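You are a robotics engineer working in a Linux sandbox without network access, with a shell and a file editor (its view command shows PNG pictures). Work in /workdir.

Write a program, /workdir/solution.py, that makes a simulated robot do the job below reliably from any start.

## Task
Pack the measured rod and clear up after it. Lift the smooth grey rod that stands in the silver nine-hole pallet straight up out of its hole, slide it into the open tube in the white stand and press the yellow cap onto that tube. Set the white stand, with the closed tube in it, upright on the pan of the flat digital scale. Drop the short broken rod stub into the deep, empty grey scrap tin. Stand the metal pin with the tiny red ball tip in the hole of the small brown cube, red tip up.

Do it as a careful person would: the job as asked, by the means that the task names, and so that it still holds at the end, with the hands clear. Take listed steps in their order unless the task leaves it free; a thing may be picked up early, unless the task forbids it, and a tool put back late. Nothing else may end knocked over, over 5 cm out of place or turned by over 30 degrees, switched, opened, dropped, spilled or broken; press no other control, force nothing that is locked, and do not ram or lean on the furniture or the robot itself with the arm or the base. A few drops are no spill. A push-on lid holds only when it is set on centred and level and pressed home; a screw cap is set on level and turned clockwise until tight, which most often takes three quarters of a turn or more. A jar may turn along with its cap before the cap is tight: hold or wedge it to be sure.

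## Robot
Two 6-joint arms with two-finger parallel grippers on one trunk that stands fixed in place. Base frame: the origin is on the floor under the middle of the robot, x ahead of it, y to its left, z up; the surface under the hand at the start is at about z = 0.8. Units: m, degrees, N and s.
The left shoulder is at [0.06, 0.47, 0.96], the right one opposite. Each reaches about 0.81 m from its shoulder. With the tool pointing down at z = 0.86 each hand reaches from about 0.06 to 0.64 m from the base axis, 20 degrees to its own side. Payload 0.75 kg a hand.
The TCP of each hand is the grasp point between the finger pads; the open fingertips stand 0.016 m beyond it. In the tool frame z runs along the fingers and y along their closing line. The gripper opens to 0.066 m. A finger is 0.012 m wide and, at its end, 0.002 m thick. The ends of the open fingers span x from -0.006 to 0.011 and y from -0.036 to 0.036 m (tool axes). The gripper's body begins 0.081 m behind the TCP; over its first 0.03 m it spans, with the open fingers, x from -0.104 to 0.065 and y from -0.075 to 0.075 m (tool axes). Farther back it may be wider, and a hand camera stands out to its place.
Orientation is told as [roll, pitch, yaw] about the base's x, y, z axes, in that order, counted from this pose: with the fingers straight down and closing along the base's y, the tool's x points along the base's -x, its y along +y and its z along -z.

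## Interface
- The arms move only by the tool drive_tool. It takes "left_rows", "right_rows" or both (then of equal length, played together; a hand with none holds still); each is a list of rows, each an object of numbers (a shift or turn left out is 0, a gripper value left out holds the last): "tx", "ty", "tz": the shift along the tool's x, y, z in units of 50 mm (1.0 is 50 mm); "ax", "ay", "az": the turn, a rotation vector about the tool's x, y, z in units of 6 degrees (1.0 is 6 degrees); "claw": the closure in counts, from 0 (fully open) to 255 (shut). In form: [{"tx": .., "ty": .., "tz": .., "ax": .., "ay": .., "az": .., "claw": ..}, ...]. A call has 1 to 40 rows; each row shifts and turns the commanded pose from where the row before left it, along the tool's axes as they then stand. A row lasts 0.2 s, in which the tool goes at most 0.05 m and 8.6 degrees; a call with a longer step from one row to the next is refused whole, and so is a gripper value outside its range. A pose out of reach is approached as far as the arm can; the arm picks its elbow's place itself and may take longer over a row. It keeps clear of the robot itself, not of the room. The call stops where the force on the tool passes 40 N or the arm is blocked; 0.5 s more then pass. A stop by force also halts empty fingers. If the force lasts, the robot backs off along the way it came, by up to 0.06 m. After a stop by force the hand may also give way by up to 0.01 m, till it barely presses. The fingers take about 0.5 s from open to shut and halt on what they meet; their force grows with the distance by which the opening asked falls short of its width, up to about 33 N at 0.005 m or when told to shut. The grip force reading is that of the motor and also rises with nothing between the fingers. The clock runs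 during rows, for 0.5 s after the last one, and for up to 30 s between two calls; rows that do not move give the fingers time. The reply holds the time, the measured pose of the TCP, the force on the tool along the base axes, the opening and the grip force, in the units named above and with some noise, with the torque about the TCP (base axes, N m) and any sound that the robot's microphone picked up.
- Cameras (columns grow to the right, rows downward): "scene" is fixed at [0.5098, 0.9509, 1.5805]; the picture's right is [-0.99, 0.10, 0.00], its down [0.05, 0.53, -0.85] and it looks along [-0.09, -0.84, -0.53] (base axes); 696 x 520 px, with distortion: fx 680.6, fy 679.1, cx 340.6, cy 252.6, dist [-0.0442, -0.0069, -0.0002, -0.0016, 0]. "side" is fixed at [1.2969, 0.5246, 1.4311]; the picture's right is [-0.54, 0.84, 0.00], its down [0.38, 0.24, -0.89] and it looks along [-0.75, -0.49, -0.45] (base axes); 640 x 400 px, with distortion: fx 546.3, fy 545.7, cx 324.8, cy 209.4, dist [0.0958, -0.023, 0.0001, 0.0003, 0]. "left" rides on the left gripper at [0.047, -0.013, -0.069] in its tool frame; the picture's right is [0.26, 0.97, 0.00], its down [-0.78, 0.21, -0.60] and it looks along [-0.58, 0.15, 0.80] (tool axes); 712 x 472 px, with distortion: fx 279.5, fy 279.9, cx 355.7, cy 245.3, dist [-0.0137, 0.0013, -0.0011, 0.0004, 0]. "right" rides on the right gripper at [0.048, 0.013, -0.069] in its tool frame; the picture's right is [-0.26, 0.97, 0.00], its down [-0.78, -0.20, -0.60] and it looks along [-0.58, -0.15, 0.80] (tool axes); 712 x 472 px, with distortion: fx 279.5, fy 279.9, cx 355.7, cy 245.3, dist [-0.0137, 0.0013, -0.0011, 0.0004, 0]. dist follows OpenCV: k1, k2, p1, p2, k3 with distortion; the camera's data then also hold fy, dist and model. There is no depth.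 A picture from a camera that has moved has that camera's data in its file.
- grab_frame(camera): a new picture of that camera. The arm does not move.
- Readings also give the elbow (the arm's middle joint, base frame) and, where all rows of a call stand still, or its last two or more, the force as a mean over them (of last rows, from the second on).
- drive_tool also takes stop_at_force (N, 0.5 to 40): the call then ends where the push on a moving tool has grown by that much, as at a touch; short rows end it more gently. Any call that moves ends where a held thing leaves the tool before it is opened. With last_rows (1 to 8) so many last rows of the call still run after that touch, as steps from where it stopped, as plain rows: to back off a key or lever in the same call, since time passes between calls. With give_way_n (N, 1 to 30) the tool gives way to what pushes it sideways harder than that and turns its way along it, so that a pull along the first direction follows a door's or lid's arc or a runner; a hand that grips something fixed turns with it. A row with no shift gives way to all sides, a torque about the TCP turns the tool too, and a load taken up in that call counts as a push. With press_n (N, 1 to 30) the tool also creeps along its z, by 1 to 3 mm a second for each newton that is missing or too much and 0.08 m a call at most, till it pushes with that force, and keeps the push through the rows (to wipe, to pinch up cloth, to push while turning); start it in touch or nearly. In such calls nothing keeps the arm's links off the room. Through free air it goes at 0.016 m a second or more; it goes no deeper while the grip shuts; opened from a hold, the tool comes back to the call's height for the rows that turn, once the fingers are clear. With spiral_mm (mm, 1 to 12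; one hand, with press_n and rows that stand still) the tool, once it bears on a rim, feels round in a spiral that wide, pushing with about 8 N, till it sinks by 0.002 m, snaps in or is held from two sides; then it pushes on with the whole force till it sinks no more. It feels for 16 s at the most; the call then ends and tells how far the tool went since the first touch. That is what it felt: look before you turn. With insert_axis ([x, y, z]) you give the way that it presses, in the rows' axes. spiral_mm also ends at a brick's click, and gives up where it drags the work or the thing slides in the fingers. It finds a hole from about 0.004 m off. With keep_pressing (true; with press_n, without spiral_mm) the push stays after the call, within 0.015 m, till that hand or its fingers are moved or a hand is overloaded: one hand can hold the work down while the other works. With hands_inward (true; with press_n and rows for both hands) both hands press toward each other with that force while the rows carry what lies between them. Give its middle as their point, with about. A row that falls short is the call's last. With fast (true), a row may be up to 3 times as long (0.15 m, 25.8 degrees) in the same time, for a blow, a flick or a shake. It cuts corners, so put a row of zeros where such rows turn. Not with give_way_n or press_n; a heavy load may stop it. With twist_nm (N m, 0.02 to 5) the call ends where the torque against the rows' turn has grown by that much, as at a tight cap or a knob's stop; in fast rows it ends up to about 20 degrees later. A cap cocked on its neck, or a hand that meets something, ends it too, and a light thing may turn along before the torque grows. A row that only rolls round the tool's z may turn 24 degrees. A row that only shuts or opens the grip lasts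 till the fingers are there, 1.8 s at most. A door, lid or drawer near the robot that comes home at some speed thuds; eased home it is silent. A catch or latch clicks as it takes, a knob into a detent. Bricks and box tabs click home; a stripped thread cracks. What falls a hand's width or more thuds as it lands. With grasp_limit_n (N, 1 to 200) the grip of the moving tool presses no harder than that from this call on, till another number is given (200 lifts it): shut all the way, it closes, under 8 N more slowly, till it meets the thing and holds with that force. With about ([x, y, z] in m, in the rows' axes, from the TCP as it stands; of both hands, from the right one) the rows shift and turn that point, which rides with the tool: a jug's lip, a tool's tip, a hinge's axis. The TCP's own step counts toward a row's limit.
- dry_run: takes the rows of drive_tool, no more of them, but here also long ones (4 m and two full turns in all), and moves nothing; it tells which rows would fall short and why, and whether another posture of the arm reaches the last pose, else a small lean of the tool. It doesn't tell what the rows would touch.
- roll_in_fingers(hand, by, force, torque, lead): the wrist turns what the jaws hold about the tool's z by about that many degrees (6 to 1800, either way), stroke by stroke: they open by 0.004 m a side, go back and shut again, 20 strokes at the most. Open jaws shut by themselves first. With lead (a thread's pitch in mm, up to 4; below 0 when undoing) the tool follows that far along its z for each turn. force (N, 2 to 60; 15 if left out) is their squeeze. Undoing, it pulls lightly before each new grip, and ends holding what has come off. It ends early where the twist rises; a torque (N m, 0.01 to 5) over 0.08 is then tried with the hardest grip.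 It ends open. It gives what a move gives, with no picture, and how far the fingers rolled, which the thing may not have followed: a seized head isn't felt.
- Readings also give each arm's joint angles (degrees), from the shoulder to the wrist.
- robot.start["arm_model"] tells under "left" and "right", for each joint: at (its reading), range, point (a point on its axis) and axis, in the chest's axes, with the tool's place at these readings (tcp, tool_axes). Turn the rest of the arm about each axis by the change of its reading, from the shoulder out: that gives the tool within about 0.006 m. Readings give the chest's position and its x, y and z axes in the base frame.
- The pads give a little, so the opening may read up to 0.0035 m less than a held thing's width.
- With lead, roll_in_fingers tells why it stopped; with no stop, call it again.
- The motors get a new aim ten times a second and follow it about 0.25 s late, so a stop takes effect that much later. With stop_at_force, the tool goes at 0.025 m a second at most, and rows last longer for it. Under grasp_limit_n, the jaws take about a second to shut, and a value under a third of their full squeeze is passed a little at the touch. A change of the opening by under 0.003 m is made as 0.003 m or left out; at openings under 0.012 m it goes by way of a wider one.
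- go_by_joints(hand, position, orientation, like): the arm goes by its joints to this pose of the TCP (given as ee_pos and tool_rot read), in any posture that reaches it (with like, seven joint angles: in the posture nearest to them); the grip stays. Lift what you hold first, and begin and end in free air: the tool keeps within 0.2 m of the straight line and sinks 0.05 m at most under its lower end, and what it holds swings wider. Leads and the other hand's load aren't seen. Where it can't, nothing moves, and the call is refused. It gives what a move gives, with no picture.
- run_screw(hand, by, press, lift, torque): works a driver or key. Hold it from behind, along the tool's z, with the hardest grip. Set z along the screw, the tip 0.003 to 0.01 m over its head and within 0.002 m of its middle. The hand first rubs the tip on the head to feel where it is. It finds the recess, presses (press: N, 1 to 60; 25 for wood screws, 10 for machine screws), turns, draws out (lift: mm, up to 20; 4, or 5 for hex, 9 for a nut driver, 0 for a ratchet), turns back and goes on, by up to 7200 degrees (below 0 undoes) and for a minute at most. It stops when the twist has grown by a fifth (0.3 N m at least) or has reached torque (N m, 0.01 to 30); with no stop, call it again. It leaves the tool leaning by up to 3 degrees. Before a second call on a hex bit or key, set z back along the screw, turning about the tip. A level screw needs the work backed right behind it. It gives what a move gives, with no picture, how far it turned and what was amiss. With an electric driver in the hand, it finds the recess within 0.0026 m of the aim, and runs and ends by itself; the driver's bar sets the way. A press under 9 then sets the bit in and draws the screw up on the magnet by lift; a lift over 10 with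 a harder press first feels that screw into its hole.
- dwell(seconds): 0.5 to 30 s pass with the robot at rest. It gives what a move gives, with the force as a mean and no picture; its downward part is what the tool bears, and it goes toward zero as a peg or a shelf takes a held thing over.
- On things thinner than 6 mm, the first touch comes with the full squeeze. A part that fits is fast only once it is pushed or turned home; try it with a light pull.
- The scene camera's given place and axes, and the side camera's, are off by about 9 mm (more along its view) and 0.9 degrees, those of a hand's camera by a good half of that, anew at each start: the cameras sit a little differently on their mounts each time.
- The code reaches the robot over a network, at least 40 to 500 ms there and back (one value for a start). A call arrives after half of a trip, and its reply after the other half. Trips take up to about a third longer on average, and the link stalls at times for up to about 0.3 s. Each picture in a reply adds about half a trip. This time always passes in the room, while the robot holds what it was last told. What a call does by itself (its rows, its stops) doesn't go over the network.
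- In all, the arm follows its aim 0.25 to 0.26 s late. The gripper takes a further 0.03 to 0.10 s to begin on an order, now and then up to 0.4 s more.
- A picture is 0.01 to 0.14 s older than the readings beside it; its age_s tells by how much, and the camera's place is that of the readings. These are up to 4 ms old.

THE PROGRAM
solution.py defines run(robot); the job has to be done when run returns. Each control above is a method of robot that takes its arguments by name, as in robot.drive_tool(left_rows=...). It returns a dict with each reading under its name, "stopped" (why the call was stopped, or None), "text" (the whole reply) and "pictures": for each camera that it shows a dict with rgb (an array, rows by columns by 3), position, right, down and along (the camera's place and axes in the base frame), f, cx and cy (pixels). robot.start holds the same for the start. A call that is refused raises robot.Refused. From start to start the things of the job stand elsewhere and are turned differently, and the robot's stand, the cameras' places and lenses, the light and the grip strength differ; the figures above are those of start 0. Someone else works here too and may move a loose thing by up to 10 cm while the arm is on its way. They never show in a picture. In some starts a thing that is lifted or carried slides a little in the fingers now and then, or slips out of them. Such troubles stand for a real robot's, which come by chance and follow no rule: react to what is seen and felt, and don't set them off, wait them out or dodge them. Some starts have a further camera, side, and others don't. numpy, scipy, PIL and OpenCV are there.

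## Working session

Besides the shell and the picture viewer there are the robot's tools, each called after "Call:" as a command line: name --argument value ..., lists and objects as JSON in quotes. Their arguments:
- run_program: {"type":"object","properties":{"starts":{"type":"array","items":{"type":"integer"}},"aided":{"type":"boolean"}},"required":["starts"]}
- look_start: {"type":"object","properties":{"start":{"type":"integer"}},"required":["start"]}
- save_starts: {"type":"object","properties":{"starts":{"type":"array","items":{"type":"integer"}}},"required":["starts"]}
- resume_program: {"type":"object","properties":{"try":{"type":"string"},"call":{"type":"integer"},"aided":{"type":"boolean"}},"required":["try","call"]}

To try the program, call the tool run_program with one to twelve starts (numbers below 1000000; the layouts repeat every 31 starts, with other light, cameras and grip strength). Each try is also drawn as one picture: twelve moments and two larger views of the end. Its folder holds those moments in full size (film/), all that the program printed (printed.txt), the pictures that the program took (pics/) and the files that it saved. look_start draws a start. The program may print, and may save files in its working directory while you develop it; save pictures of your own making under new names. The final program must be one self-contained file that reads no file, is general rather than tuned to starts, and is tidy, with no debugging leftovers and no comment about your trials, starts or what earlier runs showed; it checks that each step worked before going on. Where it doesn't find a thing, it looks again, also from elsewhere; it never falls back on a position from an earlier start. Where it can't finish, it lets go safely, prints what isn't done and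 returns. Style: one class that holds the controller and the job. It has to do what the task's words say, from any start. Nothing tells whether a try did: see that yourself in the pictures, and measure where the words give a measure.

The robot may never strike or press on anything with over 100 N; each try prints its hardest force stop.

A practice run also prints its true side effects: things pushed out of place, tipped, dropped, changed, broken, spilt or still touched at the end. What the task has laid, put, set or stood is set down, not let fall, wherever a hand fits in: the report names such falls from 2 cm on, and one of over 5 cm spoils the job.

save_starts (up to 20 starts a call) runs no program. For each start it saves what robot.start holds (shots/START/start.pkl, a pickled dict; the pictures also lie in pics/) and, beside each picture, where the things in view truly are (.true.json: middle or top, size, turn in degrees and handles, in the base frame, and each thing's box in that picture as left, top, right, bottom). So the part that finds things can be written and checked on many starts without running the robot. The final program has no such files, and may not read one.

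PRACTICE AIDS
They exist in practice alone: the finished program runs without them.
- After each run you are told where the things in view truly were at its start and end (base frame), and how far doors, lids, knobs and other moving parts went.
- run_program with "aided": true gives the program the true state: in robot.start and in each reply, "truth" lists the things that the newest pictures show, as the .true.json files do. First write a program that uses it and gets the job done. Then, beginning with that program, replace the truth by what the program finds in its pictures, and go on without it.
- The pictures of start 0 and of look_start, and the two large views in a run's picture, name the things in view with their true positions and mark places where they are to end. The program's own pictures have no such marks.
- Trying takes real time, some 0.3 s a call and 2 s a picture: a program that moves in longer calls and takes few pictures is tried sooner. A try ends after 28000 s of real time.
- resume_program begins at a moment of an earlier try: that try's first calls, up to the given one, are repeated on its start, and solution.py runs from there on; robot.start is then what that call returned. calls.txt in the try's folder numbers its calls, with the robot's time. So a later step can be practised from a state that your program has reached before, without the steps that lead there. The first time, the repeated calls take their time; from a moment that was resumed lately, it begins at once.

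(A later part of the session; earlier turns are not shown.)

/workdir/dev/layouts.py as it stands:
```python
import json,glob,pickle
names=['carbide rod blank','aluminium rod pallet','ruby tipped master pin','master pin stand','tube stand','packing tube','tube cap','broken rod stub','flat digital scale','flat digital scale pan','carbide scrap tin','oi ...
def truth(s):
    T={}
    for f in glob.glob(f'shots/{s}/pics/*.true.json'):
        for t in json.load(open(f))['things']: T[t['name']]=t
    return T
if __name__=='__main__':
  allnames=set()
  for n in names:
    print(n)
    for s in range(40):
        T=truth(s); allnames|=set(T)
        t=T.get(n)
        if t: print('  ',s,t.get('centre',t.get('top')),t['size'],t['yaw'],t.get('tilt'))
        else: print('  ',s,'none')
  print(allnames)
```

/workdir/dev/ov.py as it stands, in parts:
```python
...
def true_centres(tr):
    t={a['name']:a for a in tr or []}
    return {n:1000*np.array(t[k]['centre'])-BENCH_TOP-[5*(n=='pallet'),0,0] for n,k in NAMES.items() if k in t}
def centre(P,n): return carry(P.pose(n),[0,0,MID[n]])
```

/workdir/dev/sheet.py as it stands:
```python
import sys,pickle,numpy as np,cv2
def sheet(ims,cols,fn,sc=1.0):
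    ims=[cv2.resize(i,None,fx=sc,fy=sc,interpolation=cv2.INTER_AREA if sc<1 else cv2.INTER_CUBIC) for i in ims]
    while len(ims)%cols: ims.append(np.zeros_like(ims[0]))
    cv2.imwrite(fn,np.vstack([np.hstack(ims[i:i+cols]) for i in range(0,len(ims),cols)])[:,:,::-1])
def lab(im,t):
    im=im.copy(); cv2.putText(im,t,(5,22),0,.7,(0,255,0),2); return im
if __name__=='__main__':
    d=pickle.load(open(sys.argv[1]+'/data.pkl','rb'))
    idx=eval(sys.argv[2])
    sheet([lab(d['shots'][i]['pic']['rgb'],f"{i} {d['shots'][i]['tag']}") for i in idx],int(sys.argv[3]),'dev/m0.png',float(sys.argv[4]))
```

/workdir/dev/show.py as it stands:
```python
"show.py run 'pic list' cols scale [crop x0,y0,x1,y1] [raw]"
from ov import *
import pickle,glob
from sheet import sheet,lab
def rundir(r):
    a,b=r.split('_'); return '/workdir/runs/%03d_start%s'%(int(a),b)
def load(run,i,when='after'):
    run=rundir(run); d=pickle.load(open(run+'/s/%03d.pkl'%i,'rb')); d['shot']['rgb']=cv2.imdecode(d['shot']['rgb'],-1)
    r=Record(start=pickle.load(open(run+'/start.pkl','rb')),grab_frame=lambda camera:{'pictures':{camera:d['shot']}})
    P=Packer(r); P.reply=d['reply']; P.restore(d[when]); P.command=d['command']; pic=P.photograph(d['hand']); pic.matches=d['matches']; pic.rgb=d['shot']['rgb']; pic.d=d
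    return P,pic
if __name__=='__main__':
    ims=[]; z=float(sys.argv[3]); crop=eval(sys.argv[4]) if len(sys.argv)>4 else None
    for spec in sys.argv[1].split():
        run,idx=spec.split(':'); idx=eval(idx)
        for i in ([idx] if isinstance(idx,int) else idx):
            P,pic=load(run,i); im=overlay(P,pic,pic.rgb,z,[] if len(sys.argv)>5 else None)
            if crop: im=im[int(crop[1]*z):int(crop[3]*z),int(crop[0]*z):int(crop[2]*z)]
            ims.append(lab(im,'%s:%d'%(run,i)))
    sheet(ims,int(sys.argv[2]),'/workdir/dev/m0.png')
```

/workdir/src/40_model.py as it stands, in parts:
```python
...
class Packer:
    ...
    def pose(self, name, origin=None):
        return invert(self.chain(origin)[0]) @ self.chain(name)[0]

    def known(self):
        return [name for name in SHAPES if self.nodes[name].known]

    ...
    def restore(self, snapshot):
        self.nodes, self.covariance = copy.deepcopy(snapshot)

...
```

Call:
run_program --starts '[0,7,27,13]' --aided true

```text
start 0: the program ran to its end; ended at 120 s after 39 calls; force stops 0; side effects: none; picture: runs/009_start0/film.png
truly, at the start (base frame, m): carbide rod blank middle [0.519, -0.22, 0.894], turned -180.0 degrees; yellow cap packing tube top [0.55, -0.094, 0.809], turned -180.0 degrees; packing tube middle [0.55, -0.094, 0.85], turned -180.0 degrees; tube stand middle [0.55, -0.094, 0.82], turned -180.0 degrees; flat digital scale pan top [0.588, 0.056, 0.818], turned -90.0 degrees; broken rod stub middle [0.432, -0.009, 0.815], turned -173.0 degrees; carbide scrap tin middle [0.396, 0.154, 0.838], turned 104.0 degrees; ruby tipped master pin middle [0.455, -0.224, 0.869], turned -180.0 degrees; master pin stand bore top [0.37, -0.144, 0.808], turned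 -180.0 degrees; master pin stand middle [0.37, -0.144, 0.82], turned -180.0 degrees; tube cap middle [0.42, -0.074, 0.814], turned -180.0 degrees; aluminium rod pallet middle [0.482, -0.262, 0.833], turned -180.0 degrees; flat digital scale tare button middle [0.484, 0.001, 0.819], slid to -0.0 (shut 0.0, open 0.002); oil felt tin middle [0.38, 0.336, 0.808], turned -180.0 degrees; flat digital scale middle [0.57, 0.056, 0.809], turned -90.0 degrees
truly, at the end (base frame, m): carbide rod blank middle [0.519, -0.22, 0.894], turned -180.0 degrees; yellow cap packing tube top [0.55, -0.094, 0.809], turned -180.0 degrees; packing tube middle [0.55, -0.094, 0.85], turned -180.0 degrees; tube stand middle [0.55, -0.094, 0.82], turned -180.0 degrees; flat digital scale pan top [0.588, 0.056, 0.818], turned -90.0 degrees; broken rod stub middle [0.432, -0.009, 0.815], turned -173.0 degrees; carbide scrap tin middle [0.396, 0.154, 0.838], turned 104.0 degrees; ruby tipped master pin middle [0.455, -0.224, 0.869], turned -180.0 degrees; master pin stand bore top [0.37, -0.144, 0.808], turned -180.0 degrees; flat digital scale tare button middle [0.484, 0.001, 0.819], slid to -0.0 (shut 0.0, open 0.002); tube cap middle [0.42, -0.074, 0.814], turned -180.0 degrees; flat digital scale middle [0.57, 0.056, 0.809], turned -90.0 degrees; master pin stand middle [0.37, -0.144, 0.82], turned -180.0 degrees; oil felt tin middle [0.38, 0.336, 0.808], turned -180.0 degrees; aluminium rod pallet middle [0.482, -0.262, 0.833], turned -180.0 degrees; machine hatch door middle [0.39, -0.645, 1.366], slid to 0.0 (shut 0.0, open 0.37)
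truly, parts that move: flat digital scale tare button slides from 0 (shut) to 2 (open) mm: -0 at the start, -0 to -0 on the way, -0 at the end; ink pad lid turns from 0 (shut) to 180 (open) degrees: 180 at the start, 180 to 180 on the way, 180 at the end; machine hatch door slides from 0 (shut) to 370 (open) mm: 0 at the start, 0 to 0 on the way, 0 at the end

start 7: the program ran to its end; ended at 111 s after 38 calls; force stops 0; side effects: none; picture: runs/009_start7/film.png
truly, at the start (base frame, m): carbide rod blank middle [0.569, -0.217, 0.894], turned -180.0 degrees; yellow cap packing tube top [0.6, -0.091, 0.809], turned -180.0 degrees; packing tube middle [0.6, -0.091, 0.85], turned -180.0 degrees; tube stand middle [0.6, -0.091, 0.82], turned -180.0 degrees; flat digital scale pan top [0.638, 0.059, 0.818], turned -90.0 degrees; broken rod stub middle [0.509, -0.059, 0.815], turned -53.0 degrees; carbide scrap tin middle [0.427, 0.215, 0.838], turned -166.0 degrees; ruby tipped master pin middle [0.505, -0.221, 0.869], turned -180.0 degrees; master pin stand bore top [0.42, -0.141, 0.808], turned -180.0 degrees; master pin stand middle [0.42, -0.141, 0.82], turned -180.0 degrees; aluminium rod pallet middle [0.532, -0.259, 0.833], turned -180.0 degrees; tube cap middle [0.47, -0.071, 0.814], turned -180.0 degrees; flat digital scale tare button middle [0.534, 0.004, 0.819], slid to -0.0 (shut 0.0, open 0.002); oil felt tin middle [0.43, 0.339, 0.808], turned -180.0 degrees; flat digital scale middle [0.62, 0.059, 0.809], turned -90.0 degrees
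truly, at the end (base frame, m): carbide rod blank middle [0.569, -0.217, 0.894], turned -180.0 degrees; yellow cap packing tube top [0.6, -0.091, 0.809], turned -180.0 degrees; packing tube middle [0.6, -0.091, 0.85], turned -180.0 degrees; tube stand middle [0.6, -0.091, 0.82], turned -180.0 degrees; flat digital scale pan top [0.638, 0.059, 0.818], turned -90.0 degrees; broken rod stub middle [0.509, -0.059, 0.815], turned -53.0 degrees; carbide scrap tin middle [0.427, 0.215, 0.838], turned -166.0 degrees; ruby tipped master pin middle [0.505, -0.221, 0.869], turned -180.0 degrees; master pin stand bore top [0.42, -0.141, 0.808], turned -180.0 degrees; oil felt tin middle [0.43, 0.339, 0.808], turned -180.0 degrees; felt oiling block middle [0.44, 0.459, 0.812], turned -165.0 degrees; rubber stamp middle [0.45, 0.55, 0.839], turned -100.0 degrees; bench brush middle [0.667, 0.497, 0.822], turned -160.0 degrees; flat digital scale middle [0.62, 0.059, 0.809], turned -90.0 degrees; flat digital scale tare button middle [0.534, 0.004, 0.819], slid to -0.0 (shut 0.0, open 0.002); aluminium rod pallet middle [0.532, -0.259, 0.833], turned -180.0 degrees
truly, parts that move: flat digital scale tare button slides from 0 (shut) to 2 (open) mm: -0 at the start, -0 to -0 on the way, -0 at the end; ink pad lid turns from 0 (shut) to 180 (open) degrees: 180 at the start, 180 to 180 on the way, 180 at the end; machine hatch door slides from 0 (shut) to 370 (open) mm: 0 at the start, 0 to 0 on the way, 0 at the end; chuck jaw slides from 0 (shut) to 3 (open) mm: -0 at the start, -0 to -0 on the way, -0 at the end

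start 27: the program ran to its end; ended at 104 s after 39 calls; force stops 0; side effects: none; picture: runs/009_start27/film.png
truly, at the start (base frame, m): carbide rod blank middle [0.469, -0.437, 0.894], turned -180.0 degrees; yellow cap packing tube top [0.5, -0.311, 0.809], turned -180.0 degrees; packing tube middle [0.5, -0.311, 0.85], turned -180.0 degrees; tube stand middle [0.5, -0.311, 0.82], turned -180.0 degrees; flat digital scale pan top [0.538, -0.161, 0.818], turned -90.0 degrees; broken rod stub middle [0.33, -0.171, 0.815], turned 180.0 degrees; carbide scrap tin middle [0.393, 0.002, 0.838], turned -131.0 degrees; ruby tipped master pin middle [0.405, -0.441, 0.869], turned -180.0 degrees; master pin stand bore top [0.32, -0.361, 0.808], turned -180.0 degrees; aluminium rod pallet middle [0.432, -0.479, 0.833], turned -180.0 degrees; machine hatch door middle [0.34, -0.645, 1.366], slid to 0.0 (shut 0.0, open 0.37); rubber stamp middle [0.35, 0.55, 0.839], turned -100.0 degrees; master pin stand middle [0.32, -0.361, 0.82], turned -180.0 degrees; bench brush middle [0.567, 0.497, 0.822], turned -160.0 degrees; chuck jaw middle [0.3, -0.807, 1.145], slid to -0.0 (shut 0.0, open 0.003); tube cap middle [0.37, -0.291, 0.814], turned -180.0 degrees
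truly, at the end (base frame, m): carbide rod blank middle [0.469, -0.437, 0.894], turned -180.0 degrees; yellow cap packing tube top [0.5, -0.311, 0.809], turned -180.0 degrees; packing tube middle [0.5, -0.311, 0.85], turned -180.0 degrees; tube stand middle [0.5, -0.311, 0.82], turned -180.0 degrees; flat digital scale pan top [0.538, -0.161, 0.818], turned -90.0 degrees; broken rod stub middle [0.33, -0.171, 0.815], turned 180.0 degrees; carbide scrap tin middle [0.393, 0.002, 0.838], turned -131.0 degrees; ruby tipped master pin middle [0.405, -0.441, 0.869], turned -180.0 degrees; master pin stand bore top [0.32, -0.361, 0.808], turned -180.0 degrees; oil felt tin middle [0.33, 0.119, 0.808], turned -180.0 degrees; master pin stand middle [0.32, -0.361, 0.82], turned -180.0 degrees; felt oiling block middle [0.34, 0.239, 0.812], turned -165.0 degrees; aluminium rod pallet middle [0.432, -0.479, 0.833], turned -180.0 degrees; flat digital scale middle [0.52, -0.161, 0.809], turned -90.0 degrees; tube cap middle [0.37, -0.291, 0.814], turned -180.0 degrees; flat digital scale tare button middle [0.434, -0.216, 0.819], slid to -0.0 (shut 0.0, open 0.002)
truly, parts that move: machine hatch door slides from 0 (shut) to 370 (open) mm: 0 at the start, 0 to 0 on the way, 0 at the end; chuck jaw slides from 0 (shut) to 3 (open) mm: -0 at the start, -0 to -0 on the way, -0 at the end; flat digital scale tare button slides from 0 (shut) to 2 (open) mm: -0 at the start, -0 to -0 on the way, -0 at the end

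start 13: the program ran to its end; ended at 113 s after 40 calls; force stops 0; side effects: none; picture: runs/009_start13/film.png
truly, at the start (base frame, m): carbide rod blank middle [0.519, -0.385, 0.894], turned -180.0 degrees; yellow cap packing tube top [0.55, -0.258, 0.809], turned -180.0 degrees; packing tube middle [0.55, -0.258, 0.85], turned -180.0 degrees; tube stand middle [0.55, -0.258, 0.82], turned -180.0 degrees; flat digital scale pan top [0.588, -0.108, 0.818], turned -90.0 degrees; broken rod stub middle [0.391, -0.099, 0.815], turned 83.0 degrees; carbide scrap tin middle [0.383, -0.024, 0.838], turned -169.0 degrees; ruby tipped master pin middle [0.455, -0.389, 0.869], turned -180.0 degrees; master pin stand bore top [0.37, -0.308, 0.808], turned -180.0 degrees; rubber stamp middle [0.4, 0.55, 0.839], turned -100.0 degrees; bench brush middle [0.617, 0.497, 0.822], turned -160.0 degrees; felt oiling block middle [0.39, 0.292, 0.812], turned -165.0 degrees; ink pad lid middle [0.415, 0.677, 0.803], turned to 180.0 degrees (shut 0.0, open 180.0); machine hatch door middle [0.39, -0.645, 1.366], slid to 0.0 (shut 0.0, open 0.37); ink pad middle [0.415, 0.749, 0.807], turned -180.0 degrees; marker pen middle [0.65, 0.64, 0.809], turned -168.0 degrees
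truly, at the end (base frame, m): carbide rod blank middle [0.519, -0.385, 0.894], turned -180.0 degrees; yellow cap packing tube top [0.55, -0.258, 0.809], turned -180.0 degrees; packing tube middle [0.55, -0.258, 0.85], turned -180.0 degrees; tube stand middle [0.55, -0.258, 0.82], turned -180.0 degrees; flat digital scale pan top [0.588, -0.108, 0.818], turned -90.0 degrees; broken rod stub middle [0.391, -0.099, 0.815], turned 83.0 degrees; carbide scrap tin middle [0.383, -0.024, 0.838], turned -169.0 degrees; ruby tipped master pin middle [0.455, -0.389, 0.869], turned -180.0 degrees; master pin stand bore top [0.37, -0.308, 0.808], turned -180.0 degrees; flat digital scale tare button middle [0.484, -0.163, 0.819], slid to -0.0 (shut 0.0, open 0.002); oil felt tin middle [0.38, 0.172, 0.808], turned -180.0 degrees; tube cap middle [0.42, -0.238, 0.814], turned -180.0 degrees; master pin stand middle [0.37, -0.308, 0.82], turned -180.0 degrees; flat digital scale middle [0.57, -0.108, 0.809], turned -90.0 degrees; aluminium rod pallet middle [0.482, -0.427, 0.833], turned -180.0 degrees; felt oiling block middle [0.39, 0.292, 0.812], turned -165.0 degrees
truly, parts that move: ink pad lid turns from 0 (shut) to 180 (open) degrees: 180 at the start, 180 to 180 on the way, 180 at the end; machine hatch door slides from 0 (shut) to 370 (open) mm: 0 at the start, 0 to 0 on the way, 0 at the end; flat digital scale tare button slides from 0 (shut) to 2 (open) mm: -0 at the start, -0 to -0 on the way, -0 at the end
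```

```bash
cd /workdir && cat > dev/acc.py <<'E'
"accuracy of the state after a picture vs truth, after a rigid 2-D fit"
from show import *
import layouts,os; os.chdir('/workdir')
F=lambda v:'['+' '.join('%.1f'%x for x in v)+']'
def acc(P,TC):
    ns=[n for n in P.known() if n in TC]; big=[n for n in ns if n in('pallet','scale','stand','cube')]
    a=np.array([centre(P,n)[:2]@[1,1j] for n in big]); b=np.array([TC[n][:2]@[1,1j] for n in big]); r=np.sum((b-b.mean())*np.conj(a-a.mean())); r/=abs(r)
    out=[]
    for n in ns:
        c=centre(P,n); e=(c[:2]@[1,1j]-a.mean())*r+b.mean()-TC[n][:2]@[1,1j]; out.append('%s %.1f'%(n,np.hypot(abs(e),c[2]-TC[n][2])))
    return ' '.join(out)+' missing %s gauge %s'%([n for n in SHAPES if n not in P.known()],np.round(b.mean()-a.mean()))
if __name__=='__main__':
  for d in sorted(glob.glob('/workdir/runs/%03d_start*'%int(sys.argv[1]))):
    s=int(d.split('start')[1]); P,pic=load('%s_%d'%(sys.argv[1],s),1); P.restore(pickle.load(open(d+'/calls.pkl','rb'))['final'])
    print(s,acc(P,true_centres(list(layouts.truth(s%31).values()))))
    sd=np.sqrt(np.diag(P.covariance))
    for h in HANDS: print('   ',h,F(P.nodes[h+' arm'].offsets/DEG),F(P.nodes[h+' camera'].pose[:3,3]),np.round(sd[P.nodes[h+' camera'].span]/[1,1,1,DEG,DEG,DEG],2))
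E
python3 dev/acc.py 9; grep -v '> find' runs/009_start27/log.txt | cut -c1-150; grep -h "PIC\|STOP\|NOTE\|END" runs/009_start13/log.txt | cut -c1-150
```

```text
0 pallet 0.2 scale 0.1 stand 0.2 cube 0.2 tin 0.5 cap 0.2 tube 0.6 rod 0.5 pin 0.8 stub 0.1 missing [] gauge (-2+7j)
    right [-0.0 -0.3 0.8 -2.2 -0.5 0.1] [51.7 10.5 -70.6] [0.46 0.19 0.18 0.03 0.29 0.38]
    left [0.0 0.1 0.5 -2.9 -0.8 -1.6] [59.7 -12.3 -77.7] [0.58 0.39 0.52 0.07 0.28 0.37]
13 stand nan tin nan tube nan rod nan pin nan stub nan missing [] gauge (-2-5j)
    right [-0.0 -0.3 -0.1 1.2 -1.0 -4.2] [51.7 10.9 -73.1] [0.46 0.24 0.24 0.03 0.28 0.38]
    left [-0.0 -0.3 0.4 6.4 -0.0 -0.9] [44.3 -11.1 -68.0] [0.45 0.62 0.47 0.07 0.29 0.38]
27 pallet 0.3 stand 0.2 cube 0.3 tin 0.4 cap 0.1 tube 0.4 rod 0.3 pin 0.3 stub 0.5 missing [] gauge (-9-5j)
    right [-0.0 -0.1 -0.4 1.8 -2.2 -0.8] [42.9 14.3 -64.9] [0.41 0.32 0.24 0.03 0.29 0.38]
    left [-0.0 -0.4 -0.2 4.1 -0.5 -2.4] [42.2 -12.0 -59.6] [0.46 0.5  0.64 0.08 0.29 0.39]
7 pallet 0.2 scale 0.1 stand 0.2 cube 0.2 tin 0.8 cap 0.2 tube 0.4 rod 0.5 pin 0.6 stub 0.2 missing [] gauge (-1-2j)
    right [-0.0 0.0 -0.0 0.4 -0.6 0.5] [52.9 7.7 -71.4] [0.46 0.24 0.2  0.03 0.29 0.38]
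    left [0.0 -0.2 0.2 -2.3 0.2 1.3] [50.8 -12.9 -61.2] [0.63 0.53 0.74 0.07 0.29 0.39]
  0 > survey
  1  . l 7 [287.9 430.2 271.9] lag [-1.3 -0.2 1.7] gap 65.9 Fz 8  
  2  . r 7 [437.0 -336.5 259.9] lag [3.9 3.7 1.8] gap 65.9 Fz -6  
  3  PIC 1 r  
  3  < find False 
  4  . r 7 [360.7 -251.5 237.8] lag [-2.1 -0.2 8.5] gap 65.9 Fz 5  
  5  PIC 2 r  
  5  < find False 
  6  . r 8 [435.4 -443.7 261.0] lag [4.3 0.1 0.9] gap 65.9 Fz -10  
  7  PIC 3 r  
  7  < find True 
  7  > calibrate right
  8   . r 23 [434.0 -353.7 203.4] lag [-0.1 1.0 -0.7] gap 65.9 Fz -4  
  9   PIC 4 r pallet 0.48 
 10   . r 3 [431.5 -353.9 200.9] lag [-2.0 -0.6 5.3] gap 65.9 Fz 3  
 11   PIC 5 r pallet 0.50 
 12   . r 4 [432.4 -369.3 192.0] lag [-2.2 -2.1 -2.1] gap 65.9 Fz 4  
 13   PIC 6 r pallet 0.75 
 14  . r 19 [298.6 -322.9 268.2] lag [-2.7 -1.9 4.4] gap 65.9 Fz 7  
 15  PIC 7 r pallet 0.84 
 16  . r 9 [317.1 -122.2 263.5] lag [0.2 1.4 2.9] gap 65.9 Fz -11  
 17  PIC 8 r  
 18  . r 7 [473.6 -187.9 230.5] lag [-1.8 0.2 14.7] gap 65.9 Fz 6  
 19  PIC 9 r  
 20  . r 9 [494.3 -72.5 235.3] lag [-1.3 3.5 3.4] gap 65.9 Fz -12  
 21  PIC 10 r  
 22  . r 8 [332.7 -4.0 233.6] lag [-0.5 0.5 18.7] gap 65.9 Fz 7  
 23  PIC 11 r  
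 23  < find True 
 23  < find True 
 23  < find True 
 23  < find True 
 23  < find True 
 23  < find True 
 23  < find True 
 23  < find True 
 23  < find True 
 23  > calibrate right
 24   . r 21 [332.1 -356.9 159.8] lag [-3.2 1.8 -5.1] gap 65.9 Fz 7  
 25   PIC 12 r scale 1.00 stand 1.00 cube 1.00 tin 0.86 cap 0.95 tube 0.95 stub 0.95 
 26   . r 36 [326.7 -358.4 158.1] lag [-2.1 -0.1 -3.6] gap 65.9 Fz 7  
 27   PIC 13 r pallet 0.85 stand 1.00 cube 1.00 cap 0.90 pin 0.72 
 28   . r 37 [333.1 -387.9 136.8] lag [-2.2 1.8 -5.0] gap 65.9 Fz 7  
 29   PIC 14 r scale 1.00 stand 1.00 cube 0.95 tin 0.82 cap 0.65 pin 0.69 stub 0.93 
 30  . r 23 [290.0 -432.1 275.1] lag [-1.7 0.7 4.5] gap 65.9 Fz -10  
 31  . l 17 [433.0 -3.0 174.6] lag [-3.6 0.2 -3.1] gap 65.9 Fz 4  
 32  PIC 15 l scale 0.43!21 stand 0.96 cube 0.98 cap 1.00 tube 0.60 stub 1.00 
 32  > calibrate left
 33   . l 28 [401.9 81.4 266.6] lag [-2.6 1.9 19.4] gap 65.9 Fz -9  
 34   PIC 16 l tin 0.92!19 
 36   . l 43 [335.3 11.7 225.6] lag [-0.4 -1.2 3.5] gap 65.9 Fz -7  
 37   PIC 17 l scale 0.99!30 stand 0.97 cube 1.00 tin 0.89 cap 1.00 
 38   . l 38 [426.3 56.1 195.5] lag [0.6 -1.4 0.4] gap 65.9 Fz -2  
 39   PIC 18 l scale 1.00 tin 0.97 
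 39 < survey None cpu 7.8
 39 STATE pallet[436.7 -474.1 33.1] scale[526.2 -154.8 9.2] stand[507.7 -304.9 19.9] cube[328.5 -356.8 19.7] tin[397.1 6.5 38.1] cap[377.6 -286.4 14.1
 39 END t 104.0 cpu 8
  3  PIC 1 r  
  5   PIC 2 r pallet 0.85 
  8   PIC 3 r pallet 0.90 
 10   PIC 4 r pallet 0.93 
 12  PIC 5 r pallet 0.90 
 14  PIC 6 r pallet 0.92 
 16  PIC 7 r pallet 0.67 
 18  PIC 8 r  
 20  PIC 9 r  
 22  PIC 10 r  
 24  PIC 11 r  
 26   PIC 12 r pallet 0.88 scale 1.00 stand 1.00 cube 1.00 tin 0.90 cap 0.95 tube 0.91 pin 0.91 stub 0.93 
 28   PIC 13 r pallet 0.99 stand 1.00 cube 1.00 cap 0.95 tube 0.92 pin 0.80 
 30   PIC 14 r scale 1.00 stand 1.00 cube 1.00 tin 0.88 cap 0.97 stub 0.91 
 33  PIC 15 l scale 0.96 stand 1.00 tin 0.91 cap 1.00 tube 0.59 
 35   PIC 16 l scale 0.97 tin 0.98 stub 0.83 
 38   PIC 17 l scale 0.95 stand 1.00 cube 0.93 tin 0.86 cap 1.00 
 40   PIC 18 l scale 0.98 tin 0.86 cap 0.93 stub 0.93 
 40 END t 112.5 cpu 8/workdir/dev/acc.py:7: RuntimeWarning: invalid value encountered in scalar divide
  a=np.array([centre(P,n)[:2]@[1,1j] for n in big]); b=np.array([TC[n][:2]@[1,1j] for n in big]); r=np.sum((b-b.mean())*np.conj(a-a.mean())); r/=abs(r)
```

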